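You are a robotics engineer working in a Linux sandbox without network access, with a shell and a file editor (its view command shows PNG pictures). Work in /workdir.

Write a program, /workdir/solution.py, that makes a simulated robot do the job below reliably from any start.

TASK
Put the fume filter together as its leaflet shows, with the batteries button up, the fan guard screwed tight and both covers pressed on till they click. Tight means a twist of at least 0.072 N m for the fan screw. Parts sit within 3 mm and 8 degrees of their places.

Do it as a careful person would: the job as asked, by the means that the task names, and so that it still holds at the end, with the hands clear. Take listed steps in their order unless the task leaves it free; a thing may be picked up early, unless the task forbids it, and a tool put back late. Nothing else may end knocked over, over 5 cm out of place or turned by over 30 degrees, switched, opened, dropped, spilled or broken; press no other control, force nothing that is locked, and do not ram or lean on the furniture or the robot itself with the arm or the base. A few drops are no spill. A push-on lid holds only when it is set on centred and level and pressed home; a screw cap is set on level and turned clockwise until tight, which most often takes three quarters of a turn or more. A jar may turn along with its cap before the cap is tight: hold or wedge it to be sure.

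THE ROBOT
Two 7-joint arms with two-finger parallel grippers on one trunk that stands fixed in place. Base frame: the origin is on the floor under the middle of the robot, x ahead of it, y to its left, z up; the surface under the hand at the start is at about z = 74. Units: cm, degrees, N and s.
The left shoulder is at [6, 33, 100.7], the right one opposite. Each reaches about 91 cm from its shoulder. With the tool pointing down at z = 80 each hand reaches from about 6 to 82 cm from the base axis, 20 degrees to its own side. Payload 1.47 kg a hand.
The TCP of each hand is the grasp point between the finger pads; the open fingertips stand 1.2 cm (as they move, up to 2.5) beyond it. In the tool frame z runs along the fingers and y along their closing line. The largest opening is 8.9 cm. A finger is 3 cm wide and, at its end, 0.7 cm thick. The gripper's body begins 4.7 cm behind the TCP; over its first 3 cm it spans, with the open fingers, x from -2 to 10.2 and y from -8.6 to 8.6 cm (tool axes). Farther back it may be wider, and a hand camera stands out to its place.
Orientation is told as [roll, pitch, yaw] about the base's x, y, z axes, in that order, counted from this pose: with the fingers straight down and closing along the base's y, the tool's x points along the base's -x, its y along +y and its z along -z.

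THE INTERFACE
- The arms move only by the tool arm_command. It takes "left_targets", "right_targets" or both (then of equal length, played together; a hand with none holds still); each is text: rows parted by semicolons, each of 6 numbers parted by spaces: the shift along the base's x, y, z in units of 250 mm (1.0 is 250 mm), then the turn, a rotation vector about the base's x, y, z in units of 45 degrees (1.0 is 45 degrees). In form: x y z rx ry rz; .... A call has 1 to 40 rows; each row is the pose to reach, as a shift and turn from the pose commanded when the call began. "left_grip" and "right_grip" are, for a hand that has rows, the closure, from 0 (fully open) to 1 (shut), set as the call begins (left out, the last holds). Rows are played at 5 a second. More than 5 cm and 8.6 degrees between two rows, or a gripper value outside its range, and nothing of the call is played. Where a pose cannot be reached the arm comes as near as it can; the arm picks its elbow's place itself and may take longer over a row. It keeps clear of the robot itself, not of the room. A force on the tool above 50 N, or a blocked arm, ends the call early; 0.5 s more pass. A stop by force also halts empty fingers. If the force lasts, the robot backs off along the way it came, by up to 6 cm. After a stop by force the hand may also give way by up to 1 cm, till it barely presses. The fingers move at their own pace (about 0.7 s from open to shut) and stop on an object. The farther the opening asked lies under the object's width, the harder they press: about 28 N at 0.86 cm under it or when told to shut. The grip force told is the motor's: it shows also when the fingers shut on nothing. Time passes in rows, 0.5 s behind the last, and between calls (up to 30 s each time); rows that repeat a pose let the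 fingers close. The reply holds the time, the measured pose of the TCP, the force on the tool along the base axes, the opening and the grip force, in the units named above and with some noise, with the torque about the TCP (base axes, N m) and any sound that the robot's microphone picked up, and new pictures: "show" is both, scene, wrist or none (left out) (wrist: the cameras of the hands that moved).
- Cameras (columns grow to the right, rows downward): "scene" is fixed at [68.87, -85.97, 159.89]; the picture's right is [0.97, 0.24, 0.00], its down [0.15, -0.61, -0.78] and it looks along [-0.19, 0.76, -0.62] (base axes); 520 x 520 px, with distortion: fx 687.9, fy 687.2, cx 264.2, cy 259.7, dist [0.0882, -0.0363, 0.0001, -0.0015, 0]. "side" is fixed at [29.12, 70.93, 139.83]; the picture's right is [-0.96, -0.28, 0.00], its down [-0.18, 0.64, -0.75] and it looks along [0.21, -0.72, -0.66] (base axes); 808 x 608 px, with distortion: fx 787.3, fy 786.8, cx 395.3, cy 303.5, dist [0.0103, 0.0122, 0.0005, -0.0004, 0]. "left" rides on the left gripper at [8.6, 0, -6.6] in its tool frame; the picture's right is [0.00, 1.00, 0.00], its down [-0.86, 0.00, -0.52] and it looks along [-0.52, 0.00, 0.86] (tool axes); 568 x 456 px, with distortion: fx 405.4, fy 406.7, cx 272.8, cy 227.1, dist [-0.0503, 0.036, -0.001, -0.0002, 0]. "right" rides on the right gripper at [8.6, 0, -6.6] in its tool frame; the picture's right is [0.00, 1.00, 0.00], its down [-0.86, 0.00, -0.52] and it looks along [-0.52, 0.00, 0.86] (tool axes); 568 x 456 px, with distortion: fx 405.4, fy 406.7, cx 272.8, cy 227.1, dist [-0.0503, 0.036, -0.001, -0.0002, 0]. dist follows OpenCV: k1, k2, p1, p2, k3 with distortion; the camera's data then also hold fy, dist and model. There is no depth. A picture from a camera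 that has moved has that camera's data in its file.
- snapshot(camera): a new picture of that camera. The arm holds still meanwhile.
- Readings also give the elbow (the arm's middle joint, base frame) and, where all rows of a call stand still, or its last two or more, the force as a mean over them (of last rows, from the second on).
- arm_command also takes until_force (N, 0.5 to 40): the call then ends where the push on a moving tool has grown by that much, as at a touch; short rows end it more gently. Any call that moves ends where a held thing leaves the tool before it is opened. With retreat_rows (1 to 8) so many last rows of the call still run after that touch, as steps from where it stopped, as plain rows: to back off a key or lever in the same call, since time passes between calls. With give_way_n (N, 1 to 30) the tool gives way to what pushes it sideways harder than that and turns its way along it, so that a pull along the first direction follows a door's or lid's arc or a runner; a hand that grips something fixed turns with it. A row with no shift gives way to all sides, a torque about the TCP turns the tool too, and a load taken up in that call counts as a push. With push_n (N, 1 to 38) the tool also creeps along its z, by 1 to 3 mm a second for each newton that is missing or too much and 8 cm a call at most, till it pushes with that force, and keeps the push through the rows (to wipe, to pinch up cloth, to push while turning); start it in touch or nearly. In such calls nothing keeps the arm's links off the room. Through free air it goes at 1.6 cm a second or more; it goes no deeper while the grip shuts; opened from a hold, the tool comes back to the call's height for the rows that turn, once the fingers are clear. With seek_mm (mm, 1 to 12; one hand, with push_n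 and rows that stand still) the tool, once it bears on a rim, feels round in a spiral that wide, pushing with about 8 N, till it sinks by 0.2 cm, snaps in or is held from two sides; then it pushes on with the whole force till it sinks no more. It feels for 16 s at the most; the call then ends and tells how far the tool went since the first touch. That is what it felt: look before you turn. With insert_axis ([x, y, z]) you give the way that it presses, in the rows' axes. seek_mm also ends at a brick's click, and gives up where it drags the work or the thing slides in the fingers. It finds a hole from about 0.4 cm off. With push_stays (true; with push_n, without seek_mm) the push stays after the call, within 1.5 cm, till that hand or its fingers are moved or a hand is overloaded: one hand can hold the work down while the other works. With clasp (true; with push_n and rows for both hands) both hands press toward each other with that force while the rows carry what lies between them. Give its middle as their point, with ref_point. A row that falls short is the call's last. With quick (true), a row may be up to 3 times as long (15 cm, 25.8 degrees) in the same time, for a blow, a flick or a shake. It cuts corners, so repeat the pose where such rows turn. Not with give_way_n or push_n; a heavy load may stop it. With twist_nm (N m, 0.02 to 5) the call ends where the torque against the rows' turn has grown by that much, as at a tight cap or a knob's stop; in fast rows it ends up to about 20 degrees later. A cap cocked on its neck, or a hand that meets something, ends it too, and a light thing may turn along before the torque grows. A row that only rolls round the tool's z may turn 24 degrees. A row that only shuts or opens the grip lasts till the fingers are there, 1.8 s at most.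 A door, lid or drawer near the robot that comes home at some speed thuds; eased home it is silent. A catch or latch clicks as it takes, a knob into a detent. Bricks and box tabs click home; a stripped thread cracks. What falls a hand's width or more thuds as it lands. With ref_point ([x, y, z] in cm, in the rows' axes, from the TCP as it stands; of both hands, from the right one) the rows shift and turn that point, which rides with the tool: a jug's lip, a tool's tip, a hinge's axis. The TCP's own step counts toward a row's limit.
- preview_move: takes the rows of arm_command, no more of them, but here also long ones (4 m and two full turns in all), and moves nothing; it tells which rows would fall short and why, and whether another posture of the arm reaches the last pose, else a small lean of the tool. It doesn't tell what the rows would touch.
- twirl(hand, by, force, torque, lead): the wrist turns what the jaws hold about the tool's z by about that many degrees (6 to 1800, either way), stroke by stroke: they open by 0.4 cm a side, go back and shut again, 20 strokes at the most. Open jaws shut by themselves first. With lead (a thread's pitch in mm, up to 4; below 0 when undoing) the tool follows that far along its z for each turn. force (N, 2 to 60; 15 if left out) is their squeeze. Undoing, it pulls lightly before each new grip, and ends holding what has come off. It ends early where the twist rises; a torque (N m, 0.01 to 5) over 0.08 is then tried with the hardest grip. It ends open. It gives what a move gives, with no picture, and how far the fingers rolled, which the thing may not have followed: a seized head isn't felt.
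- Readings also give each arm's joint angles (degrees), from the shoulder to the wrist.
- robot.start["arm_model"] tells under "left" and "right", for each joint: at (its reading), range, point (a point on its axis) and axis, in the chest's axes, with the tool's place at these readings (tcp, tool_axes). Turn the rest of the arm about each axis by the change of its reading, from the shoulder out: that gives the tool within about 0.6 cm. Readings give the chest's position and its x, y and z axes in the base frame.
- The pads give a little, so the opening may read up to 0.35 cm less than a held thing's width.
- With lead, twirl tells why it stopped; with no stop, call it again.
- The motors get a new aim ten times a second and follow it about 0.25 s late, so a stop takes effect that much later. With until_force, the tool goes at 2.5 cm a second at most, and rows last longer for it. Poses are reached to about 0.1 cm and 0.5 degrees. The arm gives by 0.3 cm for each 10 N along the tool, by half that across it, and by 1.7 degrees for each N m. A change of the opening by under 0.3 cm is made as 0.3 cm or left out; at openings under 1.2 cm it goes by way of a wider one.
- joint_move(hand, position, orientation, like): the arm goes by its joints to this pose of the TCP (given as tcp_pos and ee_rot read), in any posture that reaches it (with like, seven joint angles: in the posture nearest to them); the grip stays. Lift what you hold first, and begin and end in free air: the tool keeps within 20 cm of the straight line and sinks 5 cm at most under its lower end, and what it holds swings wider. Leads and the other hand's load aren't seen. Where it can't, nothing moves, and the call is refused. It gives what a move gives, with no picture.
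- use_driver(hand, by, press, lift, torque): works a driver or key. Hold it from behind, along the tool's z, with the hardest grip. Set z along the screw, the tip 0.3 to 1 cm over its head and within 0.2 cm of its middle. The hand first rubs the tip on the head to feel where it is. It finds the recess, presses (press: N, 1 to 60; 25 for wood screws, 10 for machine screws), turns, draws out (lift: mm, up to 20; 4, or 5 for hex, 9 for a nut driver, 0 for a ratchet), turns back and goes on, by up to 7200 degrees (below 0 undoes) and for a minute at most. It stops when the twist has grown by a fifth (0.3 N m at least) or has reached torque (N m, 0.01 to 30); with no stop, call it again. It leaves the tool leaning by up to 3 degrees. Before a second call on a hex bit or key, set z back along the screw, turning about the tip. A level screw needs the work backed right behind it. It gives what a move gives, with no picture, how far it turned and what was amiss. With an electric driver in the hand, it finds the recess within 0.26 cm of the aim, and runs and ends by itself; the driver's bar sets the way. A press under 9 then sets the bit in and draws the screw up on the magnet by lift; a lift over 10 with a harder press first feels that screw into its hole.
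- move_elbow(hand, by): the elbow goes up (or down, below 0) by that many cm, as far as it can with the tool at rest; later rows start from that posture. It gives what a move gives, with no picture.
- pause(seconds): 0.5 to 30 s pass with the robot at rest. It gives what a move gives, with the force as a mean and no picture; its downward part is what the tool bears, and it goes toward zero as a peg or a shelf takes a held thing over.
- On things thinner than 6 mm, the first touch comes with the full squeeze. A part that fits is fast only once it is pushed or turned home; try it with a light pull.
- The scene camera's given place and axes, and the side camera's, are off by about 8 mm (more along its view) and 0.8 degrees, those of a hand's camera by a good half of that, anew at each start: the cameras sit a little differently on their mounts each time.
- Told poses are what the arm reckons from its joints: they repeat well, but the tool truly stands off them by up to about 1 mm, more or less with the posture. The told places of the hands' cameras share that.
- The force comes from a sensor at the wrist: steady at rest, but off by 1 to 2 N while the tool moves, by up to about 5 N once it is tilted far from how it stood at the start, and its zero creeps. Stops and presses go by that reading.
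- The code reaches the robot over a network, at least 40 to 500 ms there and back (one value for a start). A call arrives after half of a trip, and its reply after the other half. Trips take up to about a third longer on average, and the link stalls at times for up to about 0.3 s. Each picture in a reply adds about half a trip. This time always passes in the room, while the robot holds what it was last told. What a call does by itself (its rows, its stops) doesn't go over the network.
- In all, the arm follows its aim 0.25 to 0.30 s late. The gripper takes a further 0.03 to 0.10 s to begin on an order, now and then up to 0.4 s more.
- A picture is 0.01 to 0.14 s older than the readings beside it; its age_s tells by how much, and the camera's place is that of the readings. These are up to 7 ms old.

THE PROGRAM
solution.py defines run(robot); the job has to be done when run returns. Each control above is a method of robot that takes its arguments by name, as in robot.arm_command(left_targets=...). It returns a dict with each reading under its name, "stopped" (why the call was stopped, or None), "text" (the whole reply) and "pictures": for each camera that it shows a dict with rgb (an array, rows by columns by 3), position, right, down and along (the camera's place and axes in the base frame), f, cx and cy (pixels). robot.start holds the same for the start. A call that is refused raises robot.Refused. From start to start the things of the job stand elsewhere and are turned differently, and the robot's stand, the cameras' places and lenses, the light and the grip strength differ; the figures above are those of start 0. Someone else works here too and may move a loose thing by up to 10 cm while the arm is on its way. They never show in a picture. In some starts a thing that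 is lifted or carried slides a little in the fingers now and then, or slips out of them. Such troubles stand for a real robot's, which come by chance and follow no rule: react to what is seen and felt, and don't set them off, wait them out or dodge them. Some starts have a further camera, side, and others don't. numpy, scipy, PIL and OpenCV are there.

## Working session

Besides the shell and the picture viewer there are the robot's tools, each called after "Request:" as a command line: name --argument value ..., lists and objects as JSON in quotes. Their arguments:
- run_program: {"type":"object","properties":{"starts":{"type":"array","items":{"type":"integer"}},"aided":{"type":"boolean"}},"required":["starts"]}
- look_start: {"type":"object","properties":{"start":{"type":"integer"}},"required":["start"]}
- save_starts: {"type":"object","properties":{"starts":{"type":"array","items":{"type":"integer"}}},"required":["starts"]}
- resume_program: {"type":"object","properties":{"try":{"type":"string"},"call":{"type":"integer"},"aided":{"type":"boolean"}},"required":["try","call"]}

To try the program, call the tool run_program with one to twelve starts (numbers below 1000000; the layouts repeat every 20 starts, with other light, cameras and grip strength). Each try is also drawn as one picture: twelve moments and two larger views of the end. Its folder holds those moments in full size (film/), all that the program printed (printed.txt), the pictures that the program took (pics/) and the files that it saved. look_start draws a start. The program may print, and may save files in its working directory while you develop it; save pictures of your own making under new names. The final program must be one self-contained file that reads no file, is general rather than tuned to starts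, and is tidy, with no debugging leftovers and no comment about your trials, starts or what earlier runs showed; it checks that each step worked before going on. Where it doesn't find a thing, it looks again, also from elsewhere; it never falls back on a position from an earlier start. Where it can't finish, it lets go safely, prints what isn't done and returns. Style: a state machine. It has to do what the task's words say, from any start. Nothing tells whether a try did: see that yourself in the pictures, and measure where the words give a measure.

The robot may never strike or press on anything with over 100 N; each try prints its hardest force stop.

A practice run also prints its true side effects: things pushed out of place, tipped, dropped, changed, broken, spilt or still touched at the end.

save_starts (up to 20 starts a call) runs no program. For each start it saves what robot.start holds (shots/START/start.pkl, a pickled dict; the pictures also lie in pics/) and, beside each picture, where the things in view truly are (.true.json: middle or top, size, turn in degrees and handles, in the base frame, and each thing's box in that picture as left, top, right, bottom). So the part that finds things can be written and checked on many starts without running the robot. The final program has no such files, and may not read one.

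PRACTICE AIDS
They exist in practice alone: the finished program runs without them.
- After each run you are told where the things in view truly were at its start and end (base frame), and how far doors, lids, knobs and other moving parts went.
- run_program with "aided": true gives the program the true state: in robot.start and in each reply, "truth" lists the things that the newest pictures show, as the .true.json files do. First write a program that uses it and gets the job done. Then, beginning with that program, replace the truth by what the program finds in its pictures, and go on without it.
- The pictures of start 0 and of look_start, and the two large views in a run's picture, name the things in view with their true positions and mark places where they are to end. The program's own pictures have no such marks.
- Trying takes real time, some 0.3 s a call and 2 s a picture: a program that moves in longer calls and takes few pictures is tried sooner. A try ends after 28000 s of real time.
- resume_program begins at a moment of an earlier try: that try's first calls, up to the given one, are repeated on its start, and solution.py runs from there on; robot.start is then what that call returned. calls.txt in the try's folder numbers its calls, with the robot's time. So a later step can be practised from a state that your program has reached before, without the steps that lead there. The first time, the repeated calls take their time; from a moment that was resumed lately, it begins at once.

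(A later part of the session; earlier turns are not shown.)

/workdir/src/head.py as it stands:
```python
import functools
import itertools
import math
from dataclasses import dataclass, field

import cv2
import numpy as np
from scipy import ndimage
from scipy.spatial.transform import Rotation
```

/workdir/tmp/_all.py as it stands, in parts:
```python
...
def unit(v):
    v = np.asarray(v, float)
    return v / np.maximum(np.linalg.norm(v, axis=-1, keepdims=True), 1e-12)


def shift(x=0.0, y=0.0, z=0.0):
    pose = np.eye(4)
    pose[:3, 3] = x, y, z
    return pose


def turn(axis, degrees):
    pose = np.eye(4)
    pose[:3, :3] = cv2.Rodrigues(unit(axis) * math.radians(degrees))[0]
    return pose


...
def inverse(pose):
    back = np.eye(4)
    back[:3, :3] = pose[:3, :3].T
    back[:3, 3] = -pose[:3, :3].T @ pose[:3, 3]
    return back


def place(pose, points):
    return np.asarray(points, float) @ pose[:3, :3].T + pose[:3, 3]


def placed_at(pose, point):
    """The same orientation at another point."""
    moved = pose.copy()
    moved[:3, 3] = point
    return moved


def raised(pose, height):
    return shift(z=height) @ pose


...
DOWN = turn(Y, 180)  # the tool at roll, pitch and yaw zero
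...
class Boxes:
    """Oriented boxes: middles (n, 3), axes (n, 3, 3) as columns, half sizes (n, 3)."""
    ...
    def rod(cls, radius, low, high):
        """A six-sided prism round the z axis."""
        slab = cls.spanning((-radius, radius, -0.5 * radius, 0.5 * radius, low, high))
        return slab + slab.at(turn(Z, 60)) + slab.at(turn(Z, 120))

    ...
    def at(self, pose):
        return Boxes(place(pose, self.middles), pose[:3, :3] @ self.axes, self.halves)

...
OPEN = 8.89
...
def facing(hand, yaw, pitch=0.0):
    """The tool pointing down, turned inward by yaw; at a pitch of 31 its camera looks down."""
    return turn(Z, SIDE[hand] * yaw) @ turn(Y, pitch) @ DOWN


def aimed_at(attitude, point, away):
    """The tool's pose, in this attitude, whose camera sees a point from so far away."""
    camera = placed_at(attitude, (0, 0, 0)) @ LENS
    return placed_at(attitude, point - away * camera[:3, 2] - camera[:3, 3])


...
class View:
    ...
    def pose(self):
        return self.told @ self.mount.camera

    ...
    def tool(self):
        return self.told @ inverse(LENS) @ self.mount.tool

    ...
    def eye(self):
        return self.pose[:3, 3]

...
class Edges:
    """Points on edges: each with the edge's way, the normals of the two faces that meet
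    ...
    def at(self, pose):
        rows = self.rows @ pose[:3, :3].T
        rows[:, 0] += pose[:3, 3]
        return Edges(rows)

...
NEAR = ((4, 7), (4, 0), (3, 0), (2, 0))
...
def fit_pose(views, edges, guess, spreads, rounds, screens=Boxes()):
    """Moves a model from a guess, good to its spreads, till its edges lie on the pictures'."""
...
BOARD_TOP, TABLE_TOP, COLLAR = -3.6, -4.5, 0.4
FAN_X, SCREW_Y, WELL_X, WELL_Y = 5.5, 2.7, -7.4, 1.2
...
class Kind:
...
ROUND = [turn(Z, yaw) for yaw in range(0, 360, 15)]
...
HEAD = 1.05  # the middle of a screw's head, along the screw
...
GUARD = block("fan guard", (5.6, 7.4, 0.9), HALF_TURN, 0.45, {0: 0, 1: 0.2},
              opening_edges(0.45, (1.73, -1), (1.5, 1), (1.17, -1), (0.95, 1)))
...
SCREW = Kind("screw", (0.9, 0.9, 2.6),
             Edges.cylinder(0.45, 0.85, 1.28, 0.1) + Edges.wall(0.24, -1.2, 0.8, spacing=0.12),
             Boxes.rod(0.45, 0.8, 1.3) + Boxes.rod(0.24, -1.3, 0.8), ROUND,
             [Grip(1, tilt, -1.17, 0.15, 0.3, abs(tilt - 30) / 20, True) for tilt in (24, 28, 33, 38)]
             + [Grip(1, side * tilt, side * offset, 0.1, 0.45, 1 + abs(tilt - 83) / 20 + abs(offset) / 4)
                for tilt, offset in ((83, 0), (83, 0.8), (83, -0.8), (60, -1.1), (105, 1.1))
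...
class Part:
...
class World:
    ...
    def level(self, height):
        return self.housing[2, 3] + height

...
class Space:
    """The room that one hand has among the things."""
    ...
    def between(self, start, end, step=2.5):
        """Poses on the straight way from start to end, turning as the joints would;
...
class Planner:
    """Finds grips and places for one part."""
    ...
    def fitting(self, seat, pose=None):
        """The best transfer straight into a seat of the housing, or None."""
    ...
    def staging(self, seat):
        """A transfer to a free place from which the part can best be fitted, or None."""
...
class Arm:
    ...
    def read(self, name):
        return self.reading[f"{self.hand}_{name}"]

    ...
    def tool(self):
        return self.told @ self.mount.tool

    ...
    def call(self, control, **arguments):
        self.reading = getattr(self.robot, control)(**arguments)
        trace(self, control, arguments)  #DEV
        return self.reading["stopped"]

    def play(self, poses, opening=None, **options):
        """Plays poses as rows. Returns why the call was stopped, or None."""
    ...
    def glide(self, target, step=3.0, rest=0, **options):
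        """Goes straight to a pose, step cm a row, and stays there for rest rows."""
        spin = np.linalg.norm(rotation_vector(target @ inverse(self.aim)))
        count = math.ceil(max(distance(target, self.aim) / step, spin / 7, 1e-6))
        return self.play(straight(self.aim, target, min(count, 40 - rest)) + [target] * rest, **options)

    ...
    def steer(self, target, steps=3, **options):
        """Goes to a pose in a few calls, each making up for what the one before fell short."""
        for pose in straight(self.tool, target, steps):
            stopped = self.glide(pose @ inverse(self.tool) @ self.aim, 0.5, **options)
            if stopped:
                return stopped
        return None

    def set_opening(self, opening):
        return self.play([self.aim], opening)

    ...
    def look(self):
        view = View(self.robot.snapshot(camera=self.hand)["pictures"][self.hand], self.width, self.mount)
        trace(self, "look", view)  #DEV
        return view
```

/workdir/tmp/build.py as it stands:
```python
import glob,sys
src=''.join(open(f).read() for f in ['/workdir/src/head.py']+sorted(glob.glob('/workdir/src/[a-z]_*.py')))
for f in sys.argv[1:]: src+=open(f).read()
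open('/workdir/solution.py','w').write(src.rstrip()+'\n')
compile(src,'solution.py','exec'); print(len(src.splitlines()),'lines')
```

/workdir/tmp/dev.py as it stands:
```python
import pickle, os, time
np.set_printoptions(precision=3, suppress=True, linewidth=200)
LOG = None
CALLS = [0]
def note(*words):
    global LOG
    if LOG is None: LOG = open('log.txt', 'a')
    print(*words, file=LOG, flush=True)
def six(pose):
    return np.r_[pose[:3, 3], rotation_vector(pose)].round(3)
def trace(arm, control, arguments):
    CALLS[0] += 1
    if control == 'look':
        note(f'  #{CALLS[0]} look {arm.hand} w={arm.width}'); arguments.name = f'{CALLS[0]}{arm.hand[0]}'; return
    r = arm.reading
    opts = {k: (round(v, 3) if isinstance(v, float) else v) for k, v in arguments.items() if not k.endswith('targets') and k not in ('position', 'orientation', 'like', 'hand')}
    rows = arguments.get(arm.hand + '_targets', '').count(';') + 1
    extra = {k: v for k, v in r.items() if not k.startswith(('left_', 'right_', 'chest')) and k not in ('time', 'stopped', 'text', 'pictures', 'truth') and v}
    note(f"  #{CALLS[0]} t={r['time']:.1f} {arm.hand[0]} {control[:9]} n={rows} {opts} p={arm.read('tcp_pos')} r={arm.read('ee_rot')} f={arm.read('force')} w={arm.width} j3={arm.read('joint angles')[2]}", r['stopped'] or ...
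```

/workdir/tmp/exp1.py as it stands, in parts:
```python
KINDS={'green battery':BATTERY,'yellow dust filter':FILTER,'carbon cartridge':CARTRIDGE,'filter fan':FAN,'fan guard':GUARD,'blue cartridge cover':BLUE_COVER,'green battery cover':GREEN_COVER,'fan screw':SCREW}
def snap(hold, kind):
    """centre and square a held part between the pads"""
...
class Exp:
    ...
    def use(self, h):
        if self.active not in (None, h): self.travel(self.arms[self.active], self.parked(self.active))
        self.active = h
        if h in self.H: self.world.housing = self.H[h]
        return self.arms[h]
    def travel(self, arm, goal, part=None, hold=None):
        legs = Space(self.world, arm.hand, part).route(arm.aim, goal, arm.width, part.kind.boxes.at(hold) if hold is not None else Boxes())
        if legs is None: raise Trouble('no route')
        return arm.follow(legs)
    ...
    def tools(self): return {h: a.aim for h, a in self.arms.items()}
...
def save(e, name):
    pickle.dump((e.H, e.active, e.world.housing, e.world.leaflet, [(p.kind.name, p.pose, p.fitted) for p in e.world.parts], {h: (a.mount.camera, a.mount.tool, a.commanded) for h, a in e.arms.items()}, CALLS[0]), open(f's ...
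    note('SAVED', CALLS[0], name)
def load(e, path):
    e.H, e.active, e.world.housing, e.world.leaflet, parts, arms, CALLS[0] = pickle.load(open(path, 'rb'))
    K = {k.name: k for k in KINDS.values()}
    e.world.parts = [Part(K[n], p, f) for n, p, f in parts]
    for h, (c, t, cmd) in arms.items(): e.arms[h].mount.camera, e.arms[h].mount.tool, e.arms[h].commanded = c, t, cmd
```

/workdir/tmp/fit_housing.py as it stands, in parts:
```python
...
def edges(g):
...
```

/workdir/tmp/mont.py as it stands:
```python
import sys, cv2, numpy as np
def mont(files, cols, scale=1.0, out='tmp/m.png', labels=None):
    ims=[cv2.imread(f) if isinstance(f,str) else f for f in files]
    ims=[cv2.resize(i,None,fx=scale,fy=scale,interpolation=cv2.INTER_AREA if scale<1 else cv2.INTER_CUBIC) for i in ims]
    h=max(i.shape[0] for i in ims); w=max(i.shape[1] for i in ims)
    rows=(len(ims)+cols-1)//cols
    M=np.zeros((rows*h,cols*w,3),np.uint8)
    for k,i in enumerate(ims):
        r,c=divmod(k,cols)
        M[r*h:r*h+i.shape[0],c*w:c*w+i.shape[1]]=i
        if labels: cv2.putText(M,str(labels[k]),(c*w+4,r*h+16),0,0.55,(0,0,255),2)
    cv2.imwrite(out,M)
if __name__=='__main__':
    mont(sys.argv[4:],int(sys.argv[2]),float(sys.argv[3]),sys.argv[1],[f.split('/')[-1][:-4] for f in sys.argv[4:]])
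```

View /workdir/tmp/m.png

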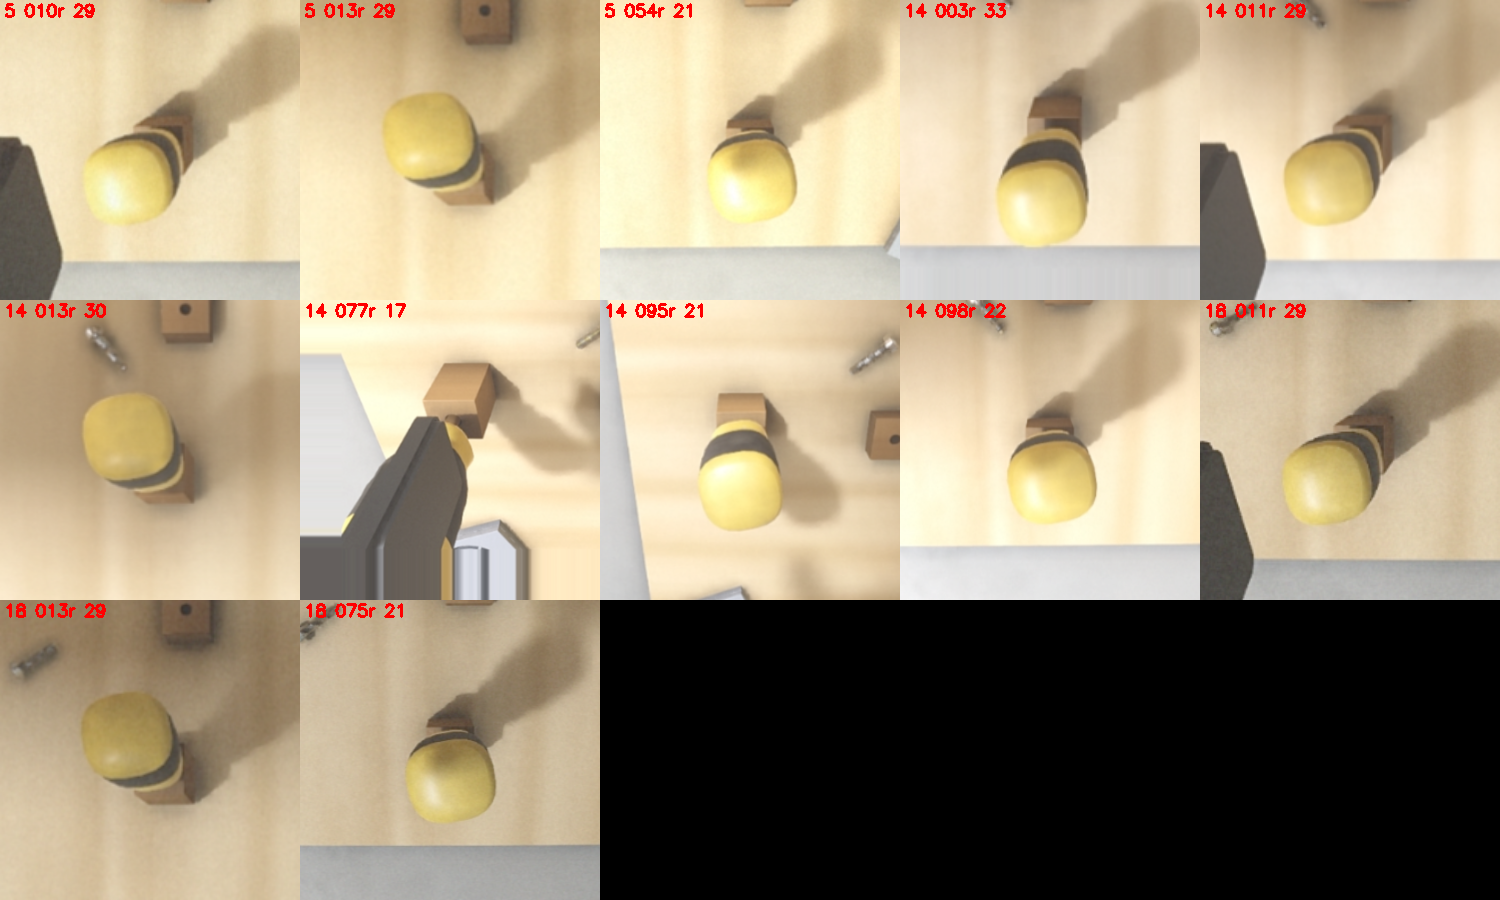

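```bash
cd /workdir; cat > tmp/run2.py <<'E'
def screw_pose(e, v, part):
    w = e.world; fits = []
    for yaw in range(0, 360, 15):
        g = shift(*part.pose[:2, 3], w.level(BOARD_TOP)) @ turn(Z, yaw)
        f = fit_pose([v], SCREW.edges.at(SCREW.rest), g, (.3, .3, .01, .1, .1, 10), ((4, 12), (3, 0), (2, 0), (2, 0)))
        fits.append(f)
    fits.sort(key=lambda f: -f.share)
    note('screw fits', [(round(f.share, 2), six(f.pose)[[0, 1, 5]].tolist()) for f in fits[:4]])
    return fits[0].pose @ SCREW.rest
def do_screw(e, part, seat):
    w = e.world
    arm = e.use('right')
    e.travel(arm, aimed_at(facing('right', 0, 20), part.pose[:3, 3], 19))
    part.pose = screw_pose(e, arm.look(), part)
    for k in range(3):
        pl = Planner(w, part, e.tools()); t = pl.fitting(seat); done = t is not None
        t = t or pl.staging(seat)
        note('plan', t.hand, done, six(t.take), six(t.put), t.opening)
        arm = e.use(t.hand)
        arm.set_opening(t.opening); e.travel(arm, t.hover)
        grip = inverse(part.pose) @ t.take; goal = inverse(w.housing) @ t.put @ inverse(grip)
        v = arm.look()
        f = fit_pose([v], SCREW.edges, part.pose, (.1, .1, .1, 2, 2, .1), NEAR + ((2, 0),))
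        note('seen', six(inverse(part.pose) @ f.pose), round(f.share, 2), f.count)
        part.pose = placed_at(f.pose, f.pose[:3, 3] + unit(f.pose[:3, 3] - v.eye) / unit(f.pose[:3, 3] - v.eye)[2] * (part.pose[2, 3] - f.pose[2, 3]))
        take = part.pose @ grip
        arm.glide(raised(take, 1.0), 1.5, until_force=4)
        arm.steer(raised(take, .4), 2)
        v = arm.look()
        arm.glide(raised(arm.aim, -.8), .15, until_force=2)
        note('touch', six(inverse(take) @ arm.tool), arm.tool[2, 3] - take[2, 3])
        arm.glide(raised(arm.aim, .08), .15)
        v = arm.look()
        arm.set_opening(0)
        hold = snap(inverse(arm.tool) @ part.pose, part.kind)
        note('hold', six(hold))
        v = arm.look()
        arm.glide(raised(arm.aim, 3), 1.5)
        v = arm.look()
        save(e, 'lifted')
        over = lambda up: raised(w.housing @ goal @ inverse(hold), up)
        e.travel(arm, over(2.0), part, hold)
        v = arm.look()
        base = placed_at(np.eye(4), place(hold, HEAD * Z))
        g = fit_pose([v], part.kind.edges.at(inverse(base) @ hold), v.tool @ base, (.1, .02, .1, 1, 4, 1), NEAR + ((2, 0),))
        note('in hand', six(inverse(v.tool @ base) @ g.pose), round(g.share, 2), g.count)
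        if done:
            guard = [p for p in w.parts if p.kind is GUARD][0]
            f = fit_pose([v], GUARD.edges, guard.pose, (.2, .2, .1, 1, 1, 1), NEAR + ((2, 0),))
            note('guard', six(inverse(w.housing) @ f.pose), round(f.share, 2), f.count)
            hole = min((place(f.pose, (0, s * SCREW_Y, .45)) for s in (1, -1)), key=lambda p: np.linalg.norm(p - place(w.housing, seat[:3, 3])))
            over = lambda up: raised(placed_at(w.housing @ goal, hole + 1.3 * Z) @ inverse(hold), up)
            arm.steer(over(.3), 3); v = arm.look()
            arm.glide(raised(arm.aim, -1.0), .25, until_force=2)
            note('inserted', six(inverse(over(0)) @ arm.tool), arm.tool[2, 3] - over(0)[2, 3])
            arm.look()
        else:
            arm.glide(over(.1), 1.0, until_force=2)
        part.pose = arm.tool @ hold
        arm.set_opening(1.8); arm.look()
        arm.glide(raised(arm.aim, 5), 2); arm.look()
        if done: break
    part.fitted = True
    save(e, 'screw')
def run(robot):
    e = Exp(robot); load(e, '/workdir/runs/009_start4/state_145.pkl')
    w = e.world; arm = e.use('right')
    arm.call('move_elbow', hand='right', by=15); note(arm.read('elbow'))
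    arm.set_opening(OPEN)
    w.parts.append(Part(Kind('driver', (3.6, 3.6, 9.5), Edges(), Boxes.rod(1.9, -4.7, 4.8), ROUND, []), w.housing @ shift(26.1, -9.5, 1.2) @ turn(Y, 7)))
    c = w.parts[-1].pose[:3, 3]
    for yaw, pitch in ((0, -25), (90, -25), (180, -20), (270, -15)):
        try: e.travel(arm, aimed_at(facing('right', yaw, pitch), c, 24)); arm.look()
        except Trouble: note('no view', yaw)
    screws = [p for p in w.parts if p.kind is SCREW]
    for p, s in zip(screws, (-1, 1)):
        try: do_screw(e, p, shift(5.5, s * 2.7, 1.7 + 1.3 - .7))
        except Trouble as t: note('TROUBLE', t)
E
python3 tmp/build.py tmp/dev.py tmp/exp1.py tmp/run2.py
```

```text
1284 lines
```

Request:
resume_program --try "009_start4" --call 145

```text
start 4: the program ran to its end; ended at 328 s after 40 calls; force stops 0; side effects: none; picture: runs/010_start4/film.png
truly, at the start (base frame, cm): green battery middle [53.9, 17.4, 77.5], turned 15.0 degrees; green battery middle [47.7, 19.2, 77.5], turned 31.0 degrees; yellow dust filter middle [55.5, 34.0, 77.5], turned -90.0 degrees; carbon cartridge middle [48.0, 12.3, 77.5], turned -90.0 degrees; carbon cartridge middle [62.1, 35.4, 77.5], turned -41.0 degrees; filter fan middle [42.9, 1.9, 75.6], turned -71.0 degrees; fan guard middle [68.2, -20.1, 75.3], turned -108.0 degrees; fan screw middle [50.4, 2.6, 75.2], turned -30.0 degrees; fan screw middle [48.4, -15.1, 75.2], turned -21.0 degrees; green battery cover middle [63.9, 27.5, 76.1], turned 121.0 degrees; blue cartridge cover middle [42.9, 26.2, 76.1], turned -64.0 degrees; stubby screwdriver middle [52.0, -18.6, 79.7], turned 95.0 degrees; fume filter parts board middle [56.0, 7.5, 75.9], turned -90.0 degrees; fume filter housing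 middle [61.5, 7.5, 76.9], turned -90.0 degrees; folded teal t-shirt middle [57.6, 59.1, 76.9], turned -89.0 degrees; folded teal t-shirt middle [59.3, 59.6, 74.9], turned -91.0 degrees
truly, at the end (base frame, cm): green battery middle [60.3, 15.0, 77.9], turned 13.0 degrees; green battery middle [62.7, 15.0, 77.9], turned -59.0 degrees; yellow dust filter middle [61.5, 12.0, 77.9], turned -90.0 degrees; carbon cartridge middle [61.4, 10.1, 77.9], turned -90.0 degrees; carbon cartridge middle [61.4, 7.9, 77.9], turned -90.0 degrees; filter fan middle [61.5, 2.1, 79.2], turned -90.0 degrees; fan guard middle [61.4, 2.0, 79.8], turned -90.0 degrees; fan screw middle [61.9, 5.5, 78.8], turned -101.0 degrees; fan screw middle [48.3, -15.1, 75.2], turned -21.0 degrees; green battery cover middle [63.8, 27.6, 76.1], turned 120.0 degrees; blue cartridge cover middle [42.8, 26.3, 76.1], turned -64.0 degrees; folded teal t-shirt middle [57.6, 59.1, 76.9], turned -89.0 degrees; folded teal t-shirt middle [59.3, 59.6, 74.9], turned -91.0 degrees
```

```bash
cd /workdir; sed -i "s/and k not in ('time', 'stopped', 'text', 'pictures', 'truth') and v}/and not k.startswith(('stopped', 'right ', 'left ')) and k not in ('time', 'text', 'pictures', 'truth') and v}/; s/r\['stopped'\] or ''/(r['stopped'] or '').split(';')[0][10:]/" tmp/dev.py; cut -c1-170 runs/010_start4/log.txt | sed 's/{"right joints.*//' ; ls runs/010_start4/pics/*.png | tail -20; python3 tmp/mont.py tmp/m.png 4 0.7 $(ls runs/010_start4/pics/*right.png | tail -15)
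```

```text
  #146 t=257.5 r move_elbo n=1 {'by': 15} p=[61.52, 2.06, 87.63] r=[0.1, 0.2, -0.1] f=[0.5, 0.4, 0.3] w=6.28 j3=-103.4  {'right hand out of reach, approached as far as th
[33.9, -30.34, 110.68]
  #147 t=258.8 r arm_comma n=1 {'right_grip': 0.0} p=[61.51, 2.07, 87.64] r=[0.2, 0.2, -0.1] f=[0.2, 0.6, 0.3] w=8.88 j3=-103.3  
  #148 t=261.5 r arm_comma n=9 {} p=[42.72, -18.55, 90.78] r=[-0.1, -25.2, -0.1] f=[0.9, 0.6, -0.5] w=8.88 j3=-64.9  
  #149 look right w=8.88
  #150 t=265.8 r arm_comma n=14 {} p=[52.07, -9.23, 90.74] r=[-0.1, -25.1, -90.1] f=[0.2, -0.2, -0.2] w=8.88 j3=-114.0  
  #151 look right w=8.88
  #152 t=270.0 r arm_comma n=14 {} p=[60.45, -18.61, 91.56] r=[0.0, -20.2, 179.7] f=[-0.4, 0.3, 0.3] w=8.88 j3=-126.3  
  #153 look right w=8.88
  #154 t=274.3 r arm_comma n=14 {} p=[52.09, -25.84, 92.22] r=[0.3, -14.9, 89.9] f=[0.3, 0.1, 0.3] w=8.88 j3=-123.1  
  #155 look right w=8.88
  #156 t=283.2 r arm_comma n=37 {} p=[52.64, 2.58, 84.68] r=[0.0, 20.0, 0.1] f=[-0.2, -0.4, 0.8] w=8.88 j3=-106.1  
  #157 look right w=8.88
screw fits [(0.63, [50.538, 2.98, 80.639]), (0.62, [50.383, 2.636, 83.62]), (0.59, [50.481, 2.696, -103.243]), (0.5, [50.383, 2.685, -87.662])]
plan left True [  50.827    4.73    77.761   91.293 -107.575   37.815] [ 56.575   2.062  82.856  -0.138 141.938   0.073] 2.7
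  #158 t=288.3 r arm_comma n=17 {} p=[27.93, -50.0, 105.02] r=[0.0, 0.0, -60.2] f=[0.4, 0.2, -0.1] w=8.88 j3=-41.4  
  #159 t=290.0 l arm_comma n=1 {'left_grip': 0.696} p=[27.95, 49.95, 105.05] r=[0.0, 0.1, 59.9] f=[0.6, -0.7, -0.4] w=2.72 j3=-37.8  {"left joints allow a turn about the 
  #160 t=294.1 l arm_comma n=16 {} p=[51.57, 9.22, 84.41] r=[-0.1, 44.9, 80.4] f=[-0.4, -1.0, -0.5] w=2.72 j3=-114.1  {"left joints allow a turn about the tool's z of": [
  #161 look left w=2.72
seen [0.016 0.076 0.039 0.71  0.205 0.   ] 0.65 63
  #162 t=298.4 l arm_comma n=5 {'until_force': 4} p=[50.71, 4.76, 78.78] r=[0.1, 45.3, 80.1] f=[-0.3, -1.1, -0.6] w=2.72 j3=-120.6  {"left joints allow a turn about the t
  #163 t=299.4 l arm_comma n=1 {} p=[50.85, 4.75, 78.47] r=[0.0, 45.2, 80.1] f=[-0.7, -1.0, -0.3] w=2.72 j3=-121.0  {"left joints allow a turn about the tool's z of": [12
  #164 t=300.5 l arm_comma n=1 {} p=[50.75, 4.75, 78.19] r=[0.0, 45.2, 79.6] f=[-0.4, -1.1, -0.2] w=2.72 j3=-121.3  {"left joints allow a turn about the tool's z of": [12
  #165 look left w=2.72
  #166 t=303.0 l arm_comma n=6 {'until_force': 2} p=[50.74, 4.79, 77.73] r=[0.1, 45.2, 79.6] f=[-0.2, -1.2, -0.1] w=2.72 j3=-121.7 stopped in row 5 (left hand): the force
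touch [-0.023  0.026  0.015 -0.273 -0.002  0.315] -0.027049213881213063
  #167 t=304.0 l arm_comma n=1 {} p=[50.74, 4.75, 77.87] r=[0.1, 45.2, 79.6] f=[-0.3, -1.0, -0.3] w=2.72 j3=-121.6  {"left joints allow a turn about the tool's z of": [12
  #168 look left w=2.72
  #169 t=305.8 l arm_comma n=1 {'left_grip': 1.0} p=[50.74, 4.76, 77.87] r=[0.0, 45.2, 79.6] f=[-0.3, -1.0, -0.1] w=0.76 j3=-121.6  {"left joints allow a turn about the t
hold [  -0.62    -0.       3.094   -0.175 -141.999    0.06 ]
  #170 look left w=0.76
  #171 t=307.6 l arm_comma n=2 {} p=[50.72, 4.8, 80.83] r=[0.1, 45.2, 79.7] f=[-0.1, -0.9, -0.3] w=0.76 j3=-118.1  {"left joints allow a turn about the tool's z of": [120
  #172 look left w=0.76
SAVED 172 lifted
  #173 t=313.0 l arm_comma n=21 {} p=[56.43, 2.1, 84.79] r=[0.0, -37.8, 0.1] f=[1.8, -0.5, 0.2] w=0.0 j3=-119.0 stopped in row 21 (left hand): the held thing left the too
  #174 look left w=0.0
in hand [0. 0. 0. 0. 0. 0.] 0.0 0
guard [ 5.474  0.07   1.282  0.103 -0.055 -0.048] 0.94 236
  #175 t=314.7 l arm_comma n=1 {} p=[56.41, 2.09, 84.48] r=[0.0, -37.8, 0.2] f=[1.5, -0.6, 0.0] w=0.0 j3=-119.3  {"left joints allow a turn about the tool's z of": [90.0,
  #176 t=315.9 l arm_comma n=1 {} p=[56.39, 2.0, 84.18] r=[0.0, -37.8, 0.1] f=[1.6, -0.4, 0.3] w=0.0 j3=-119.5  {"left joints allow a turn about the tool's z of": [90.0, 
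  #177 t=316.9 l arm_comma n=1 {} p=[56.38, 2.03, 83.84] r=[-0.3, -38.2, -0.2] f=[2.1, -0.5, -0.1] w=0.0 j3=-119.9  {"left joints allow a turn about the tool's z of": [10
  #178 look left w=0.0
  #179 t=319.2 l arm_comma n=4 {'until_force': 2} p=[56.35, 2.01, 82.9] r=[-0.3, -38.2, -0.2] f=[1.7, -0.6, 0.2] w=0.0 j3=-120.8  {"left joints allow a turn about the too
inserted [ 0.43  -0.007  0.506  0.427 -0.132  0.147] -0.6630830930474332
  #180 look left w=0.0
  #181 t=320.9 l arm_comma n=1 {'left_grip': 0.798} p=[56.38, 2.0, 82.81] r=[0.3, -38.4, -0.6] f=[1.8, -0.3, 0.6] w=1.8 j3=-121.0  {"left joints allow a turn about the to
  #182 look left w=1.8
  #183 t=322.9 l arm_comma n=3 {} p=[56.37, 2.06, 87.89] r=[0.3, -38.4, -0.5] f=[2.0, -0.4, 0.0] w=1.8 j3=-115.6  {"left joints allow a turn about the tool's z of": [90.0
  #184 look left w=1.8
SAVED 184 screw
  #185 t=327.7 l arm_comma n=16 {} p=[27.91, 50.04, 104.98] r=[-0.3, 0.0, 60.0] f=[0.9, -0.9, -0.1] w=1.8 j3=-40.7  {"left joints allow a turn about the tool's z of": [11
TROUBLE no route
runs/010_start4/pics/177_right.png
runs/010_start4/pics/181_right.png
runs/010_start4/pics/183_right.png
runs/010_start4/pics/186_right.png
runs/010_start4/pics/188_right.png
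runs/010_start4/pics/190_right.png
runs/010_start4/pics/195_left.png
runs/010_start4/pics/199_left.png
runs/010_start4/pics/203_left.png
runs/010_start4/pics/205_left.png
runs/010_start4/pics/207_left.png
runs/010_start4/pics/209_left.png
runs/010_start4/pics/213_left.png
runs/010_start4/pics/215_left.png
runs/010_start4/pics/218_left.png
runs/010_start4/pics/220_left.png
```

View /workdir/tmp/m.png

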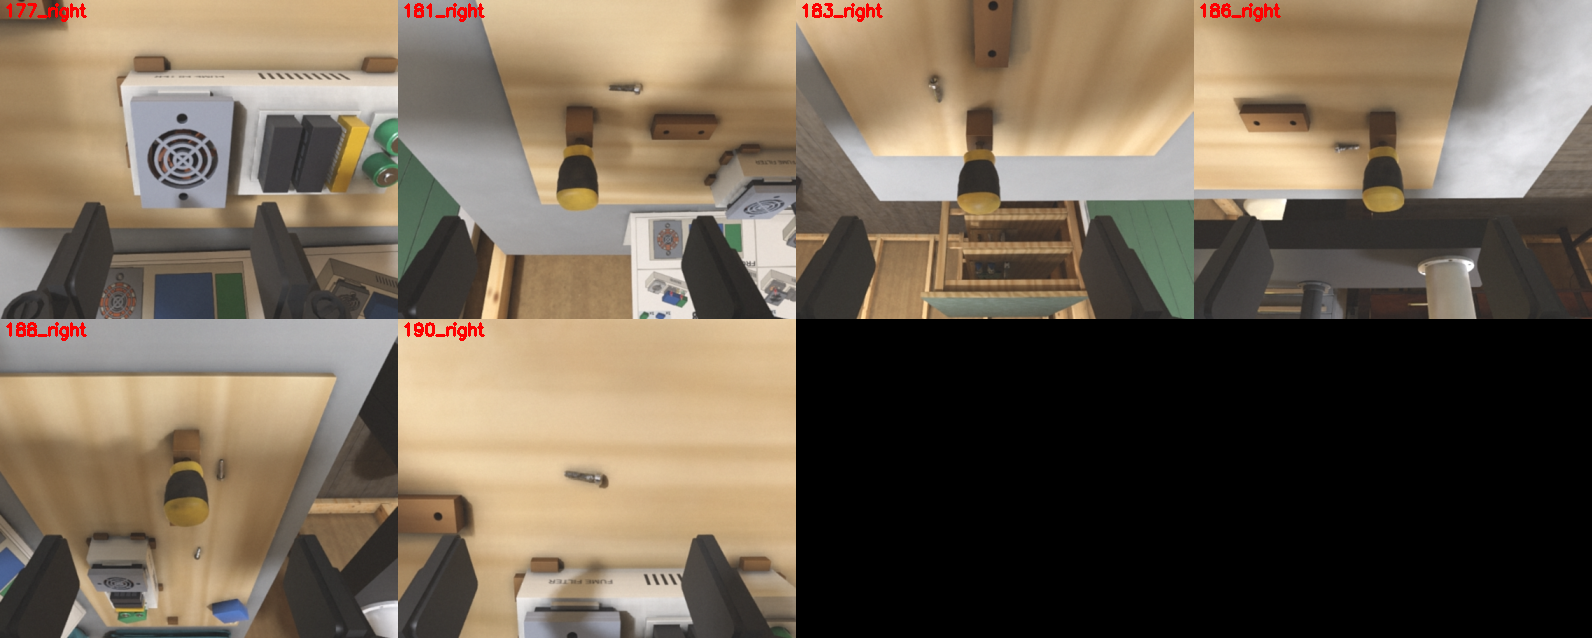

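```bash
cd /workdir; python3 - <<'E'
import sys; sys.path.insert(0,'tmp')
from mont import mont
import cv2,glob
fs=sorted(glob.glob('runs/010_start4/pics/*left.png'))[-10:]
mont([cv2.imread(f)[130:400,140:420] for f in fs[:8]],4,1.4,'tmp/m.png',[f[-12:] for f in fs])
E
grep -a "^  #173" runs/010_start4/log.txt | cut -c1-600; grep -a "^  #146" runs/010_start4/log.txt | cut -c1-600
```

```text
  #173 t=313.0 l arm_comma n=21 {} p=[56.43, 2.1, 84.79] r=[0.0, -37.8, 0.1] f=[1.8, -0.5, 0.2] w=0.0 j3=-119.0 stopped in row 21 (left hand): the held thing left the tool; the commanded pose is now the measured one {"left joints allow a turn about the tool's z of": [90.0, -250.0], 'stopped in row 21 (left hand)': 'the held thing left the tool; the commanded pose is now the measured one'}
  #146 t=257.5 r move_elbo n=1 {'by': 15} p=[61.52, 2.06, 87.63] r=[0.1, 0.2, -0.1] f=[0.5, 0.4, 0.3] w=6.28 j3=-103.4  {'right hand out of reach, approached as far as the arm can': 'row 1'}
```

View /workdir/tmp/m.png

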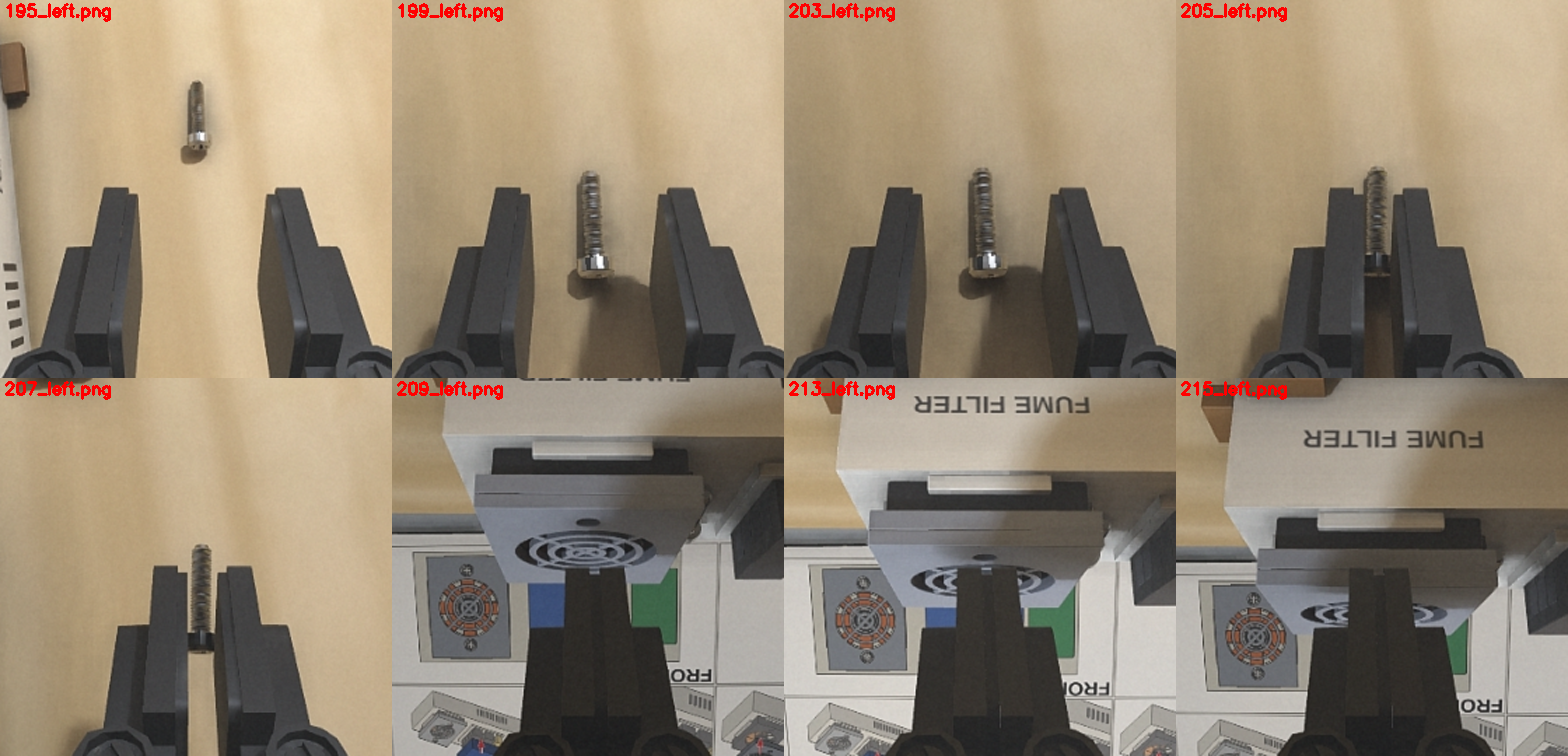

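```bash
cd /workdir; grep -a "in hand" runs/009_start4/log.txt runs/009_start9/log.txt; sed -n '170,174p' runs/010_start4/calls.txt; cat > tmp/run3.py <<'E'
def run(robot):
    e = Exp(robot)
    KINDS['d'] = Kind('driver', (3.6, 3.6, 9.5), Edges(), Boxes.rod(1.9, -4.7, 4.8), ROUND, [])
    load(e, '/workdir/runs/010_start4/state_172.pkl')
    arm = e.use('left'); w = e.world
    for k in range(3):
        arm.call('pause', seconds=4); arm.look()
    start = arm.aim
    end = shift(52, 2, 84) @ turn(Y, -38) @ DOWN
    poses = Space(w, 'left').between(start, end)
    for k in range(0, len(poses), 4):
        s = arm.play(poses[k:k + 4]); arm.look()
        if s: break
    arm.call('pause', seconds=10); arm.look()
    note(arm.reading['text'])
E
python3 tmp/build.py tmp/dev.py tmp/exp1.py tmp/run3.py
```

```text
runs/009_start4/log.txt:in hand [-0.057  0.031  0.017 -0.127  0.257  0.   ] 0.44 48
runs/009_start4/log.txt:in hand [-0.028  0.019  0.018 -0.082 -0.437 -0.001] 0.48 47
runs/009_start4/log.txt:in hand [ 0.029  0.005 -0.076 -0.019 -0.402  0.012] 0.8 71
runs/009_start4/log.txt:in hand [-0.039 -0.001 -0.067 -0.022 -0.348  0.03 ] 0.81 72
runs/009_start4/log.txt:in hand [-0.039 -0.01  -0.097  0.054 -0.452 -0.036] 0.77 72
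runs/009_start4/log.txt:in hand [-0.079 -0.004 -0.002  0.005  0.833  0.024] 0.71 180
runs/009_start4/log.txt:in hand [-0.003 -0.007  0.068  0.11  -0.347 -0.062] 0.95 312
runs/009_start9/log.txt:in hand [-0.054 -0.027  0.051  0.152  0.371 -0.002] 0.73 51
runs/009_start9/log.txt:in hand [ 0.034 -0.005  0.024 -0.063 -0.311  0.   ] 0.61 44
runs/009_start9/log.txt:in hand [ 0.023 -0.006 -0.053 -0.036 -1.218  0.046] 0.92 72
runs/009_start9/log.txt:in hand [ 0.    -0.01  -0.08  -0.001 -0.226  0.013] 0.75 72
runs/009_start9/log.txt:in hand [ 0.015 -0.007 -0.056  0.008 -0.362  0.008] 0.77 72
runs/009_start9/log.txt:in hand [ 0.102  0.01   0.114 -0.009  0.987 -0.004] 0.19 146
runs/009_start9/log.txt:in hand [ 0.006 -0.003  0.062 -0.021 -0.433 -0.01 ] 0.7 313
170 306.1 s snapshot
171 307.6 s arm_command
172 307.9 s snapshot
173 313.0 s arm_command
174 313.3 s snapshot
1221 lines
```

Request:
resume_program --try "010_start4" --call 172

```text
start 4: the program ran to its end; ended at 337 s after 10 calls; force stops 0; side effects: none; picture: runs/011_start4/film.png
truly, at the start (base frame, cm): green battery middle [53.9, 17.4, 77.5], turned 15.0 degrees; green battery middle [47.7, 19.2, 77.5], turned 31.0 degrees; yellow dust filter middle [55.5, 34.0, 77.5], turned -90.0 degrees; carbon cartridge middle [48.0, 12.3, 77.5], turned -90.0 degrees; carbon cartridge middle [62.1, 35.4, 77.5], turned -41.0 degrees; filter fan middle [42.9, 1.9, 75.6], turned -71.0 degrees; fan guard middle [68.2, -20.1, 75.3], turned -108.0 degrees; fan screw middle [50.4, 2.6, 75.2], turned -30.0 degrees; fan screw middle [48.4, -15.1, 75.2], turned -21.0 degrees; green battery cover middle [63.9, 27.5, 76.1], turned 121.0 degrees; blue cartridge cover middle [42.9, 26.2, 76.1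], turned -64.0 degrees; stubby screwdriver middle [52.0, -18.6, 79.7], turned 95.0 degrees; fume filter parts board middle [56.0, 7.5, 75.9], turned -90.0 degrees; fume filter housing middle [61.5, 7.5, 76.9], turned -90.0 degrees; folded teal t-shirt middle [57.6, 59.1, 76.9], turned -89.0 degrees; folded teal t-shirt middle [59.3, 59.6, 74.9], turned -91.0 degrees
truly, at the end (base frame, cm): green battery middle [60.3, 15.0, 77.9], turned 13.0 degrees; green battery middle [62.7, 15.0, 77.9], turned -59.0 degrees; yellow dust filter middle [61.5, 12.0, 77.9], turned -90.0 degrees; carbon cartridge middle [61.4, 10.1, 77.9], turned -90.0 degrees; carbon cartridge middle [61.4, 7.9, 77.9], turned -90.0 degrees; filter fan middle [61.5, 2.1, 79.2], turned -90.0 degrees; fan guard middle [61.4, 2.0, 79.8], turned -90.0 degrees; fan screw middle [47.8, 5.2, 75.2], turned -157.0 degrees; fan screw middle [48.3, -15.1, 75.2], turned -21.0 degrees; green battery cover middle [63.8, 27.6, 76.1], turned 120.0 degrees; blue cartridge cover middle [42.8, 26.3, 76.1], turned -64.0 degrees; fume filter parts board middle [55.9, 7.6, 75.9], turned -90.0 degrees; fume filter housing middle [61.4, 7.6, 76.9], turned -90.0 degrees; stubby screwdriver middle [51.9, -18.6, 79.7], turned 95.0 degrees; fume filter leaflet middle [85.5, 10.4, 87.3], turned -88.0 degrees
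```

```bash
cd /workdir; cut -c1-200 runs/011_start4/log.txt; python3 - <<'E'
import sys; sys.path.insert(0,'tmp')
from mont import mont
import cv2,glob
fs=sorted(glob.glob('runs/011_start4/pics/*left.png'))[-6:]
mont([cv2.imread(f)[170:350,210:350] for f in fs[:8]],6,2,'tmp/m.png',[f[-12:] for f in fs])
E
```

```text
  #173 t=312.9 l pause n=1 {'seconds': 4} p=[50.7, 4.77, 80.81] r=[0.1, 45.2, 79.6] f=[-0.2, -1.0, -0.4] w=0.76 j3=-118.1  
  #174 look left w=0.76
  #175 t=318.2 l pause n=1 {'seconds': 4} p=[50.7, 4.77, 80.81] r=[0.1, 45.2, 79.6] f=[-0.1, -0.9, -0.4] w=0.0 j3=-118.1  
  #176 look left w=0.0
  #177 t=323.5 l pause n=1 {'seconds': 4} p=[50.7, 4.77, 80.81] r=[0.1, 45.2, 79.6] f=[-0.2, -0.8, -0.3] w=0.0 j3=-118.1  
  #178 look left w=0.0
  #179 t=325.2 l arm_comma n=4 {} p=[50.73, 4.59, 81.01] r=[0.7, 40.3, 76.5] f=[-0.1, -1.0, -0.6] w=0.0 j3=-120.7  row 1 (left hand): the held thing left the tool 
  #180 look left w=0.0
  #181 t=336.6 l pause n=1 {'seconds': 10} p=[50.72, 4.55, 80.97] r=[0.7, 40.3, 76.6] f=[0.2, -1.1, -0.7] w=0.0 j3=-120.8  
  #182 look left w=0.0
time: 336.6
left_tcp_pos: [50.72, 4.55, 80.97]
left_ee_rot: [0.7, 40.3, 76.6]
left_force: [0.2, -1.1, -0.7]
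left_mean force: [0.06, -1.02, -0.66]
left_wrist_torque: [0.05, 0.04, -0.04]
left_grip_width: 0.0
left_finger_force: 22.3
left_joint angles: [144.9, -44.1, -120.8, 120.7, 6.7, 32.7, -94.2]
left_elbow: [26.79, 42.21, 119.91]
right_tcp_pos: [27.96, -49.97, 104.98]
right_ee_rot: [-0.1, 0.1, -60.2]
right_force: [0.2, 0.3, 0.3]
right_mean force: [0.17, 0.27, 0.34]
right_wrist_torque: [-0.06, 0.04, 0.0]
right_grip_width: 8.88
right_finger_force: 0.1
right_joint angles: [50.8, -76.8, -41.4, 132.0, -44.3, 113.1, -101.3]
right_elbow: [-8.8, -56.61, 111.22]
chest position: [-0.0, -0.01, 100.71]
chest axes: [[1.0, 0.0, 0.0], [0.0, 1.0, 0.0], [0.0, 0.0, 1.0]]
```

View /workdir/tmp/m.png

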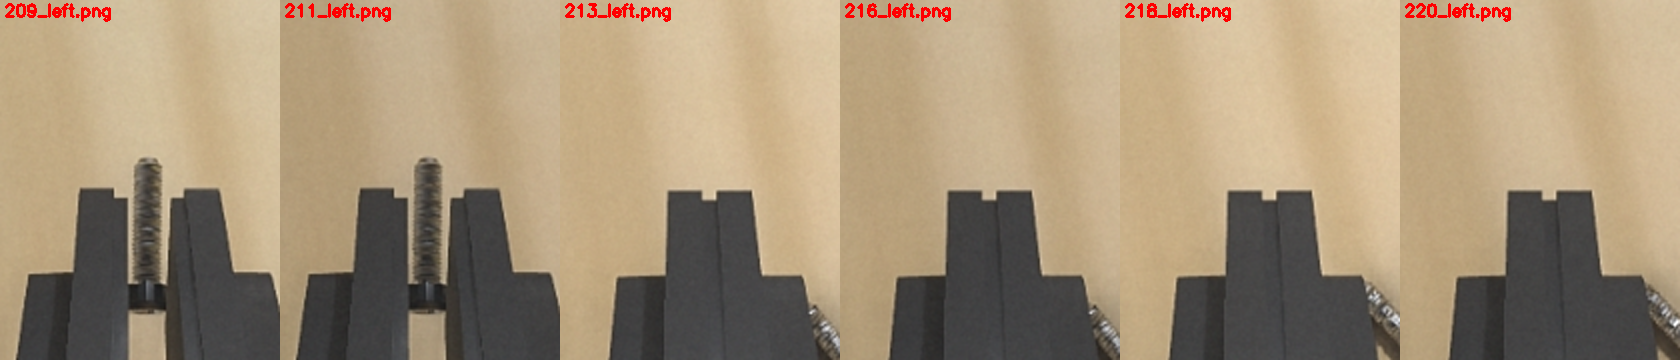

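```bash
cd /workdir; cat > tmp/run3.py <<'E'
def run(robot):
    e = Exp(robot)
    KINDS['d'] = Kind('driver', (3.6, 3.6, 9.5), Edges(), Boxes.rod(1.9, -4.7, 4.8), ROUND, [])
    load(e, '/workdir/runs/010_start4/state_172.pkl')
    arm = e.use('left'); w = e.world; arm.commanded = arm.told
    arm.glide(raised(arm.aim, -.8), .15, until_force=2)
    arm.call('pause', seconds=.5)
    arm.set_opening(SQ); arm.look()
    arm.glide(raised(arm.aim, 1), 1)
    for k in range(8):
        arm.look(); arm.call('pause', seconds=4); note(arm.read('finger_force'))
        if arm.width < .72 and arm.width < SQ + .05: break
SQ = 0.0
E
python3 tmp/build.py tmp/dev.py tmp/exp1.py tmp/run3.py
cat > tmp/t_creep.py <<'E'
import sys,cv2,glob,numpy as np
sys.path.insert(0,'/workdir/tmp')
from mont import mont
run,n=sys.argv[1],int(sys.argv[2])
fs=sorted(glob.glob(f'/workdir/runs/{run}/pics/*left.png'))[-n:]
mont([cv2.imread(f)[200:345,255:310] for f in fs],n,3,'/workdir/tmp/m.png',[f[-12:-9] for f in fs])
E
```

```text
1219 lines
```

Request:
resume_program --try "010_start4" --call 165

```text
start 4: the program ran to its end; ended at 350 s after 21 calls; force stops 0; side effects: fume screw0 is still touched; picture: runs/012_start4/film.png
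truly, at the start (base frame, cm): green battery middle [53.9, 17.4, 77.5], turned 15.0 degrees; green battery middle [47.7, 19.2, 77.5], turned 31.0 degrees; yellow dust filter middle [55.5, 34.0, 77.5], turned -90.0 degrees; carbon cartridge middle [48.0, 12.3, 77.5], turned -90.0 degrees; carbon cartridge middle [62.1, 35.4, 77.5], turned -41.0 degrees; filter fan middle [42.9, 1.9, 75.6], turned -71.0 degrees; fan guard middle [68.2, -20.1, 75.3], turned -108.0 degrees; fan screw middle [50.4, 2.6, 75.2], turned -30.0 degrees; fan screw middle [48.4, -15.1, 75.2], turned -21.0 degrees; green battery cover middle [63.9, 27.5, 76.1], turned 121.0 degrees; blue cartridge cover middle [42.9, 26.2, 76.1], turned -64.0 degrees; stubby screwdriver middle [52.0, -18.6, 79.7], turned 95.0 degrees; fume filter parts board middle [56.0, 7.5, 75.9], turned -90.0 degrees; fume filter housing middle [61.5, 7.5, 76.9], turned -90.0 degrees; folded teal t-shirt middle [57.6, 59.1, 76.9], turned -89.0 degrees; folded teal t-shirt middle [59.3, 59.6, 74.9], turned -91.0 degrees
truly, at the end (base frame, cm): green battery middle [60.3, 15.0, 77.9], turned 13.0 degrees; green battery middle [62.7, 15.0, 77.9], turned -59.0 degrees; yellow dust filter middle [61.5, 12.0, 77.9], turned -90.0 degrees; carbon cartridge middle [61.4, 10.1, 77.9], turned -90.0 degrees; carbon cartridge middle [61.4, 7.9, 77.9], turned -90.0 degrees; filter fan middle [61.5, 2.1, 79.2], turned -90.0 degrees; fan guard middle [61.4, 2.0, 79.8], turned -90.0 degrees; fan screw middle [50.3, 2.6, 76.2], turned -30.0 degrees; fan screw middle [48.3, -15.1, 75.2], turned -21.0 degrees; green battery cover middle [63.8, 27.6, 76.1], turned 120.0 degrees; blue cartridge cover middle [42.8, 26.3, 76.1], turned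 -64.0 degrees; fume filter parts board middle [55.9, 7.6, 75.9], turned -90.0 degrees; fume filter housing middle [61.4, 7.6, 76.9], turned -90.0 degrees; stubby screwdriver middle [51.9, -18.6, 79.7], turned 95.0 degrees; fume filter leaflet middle [85.5, 10.4, 87.3], turned -88.0 degrees
```

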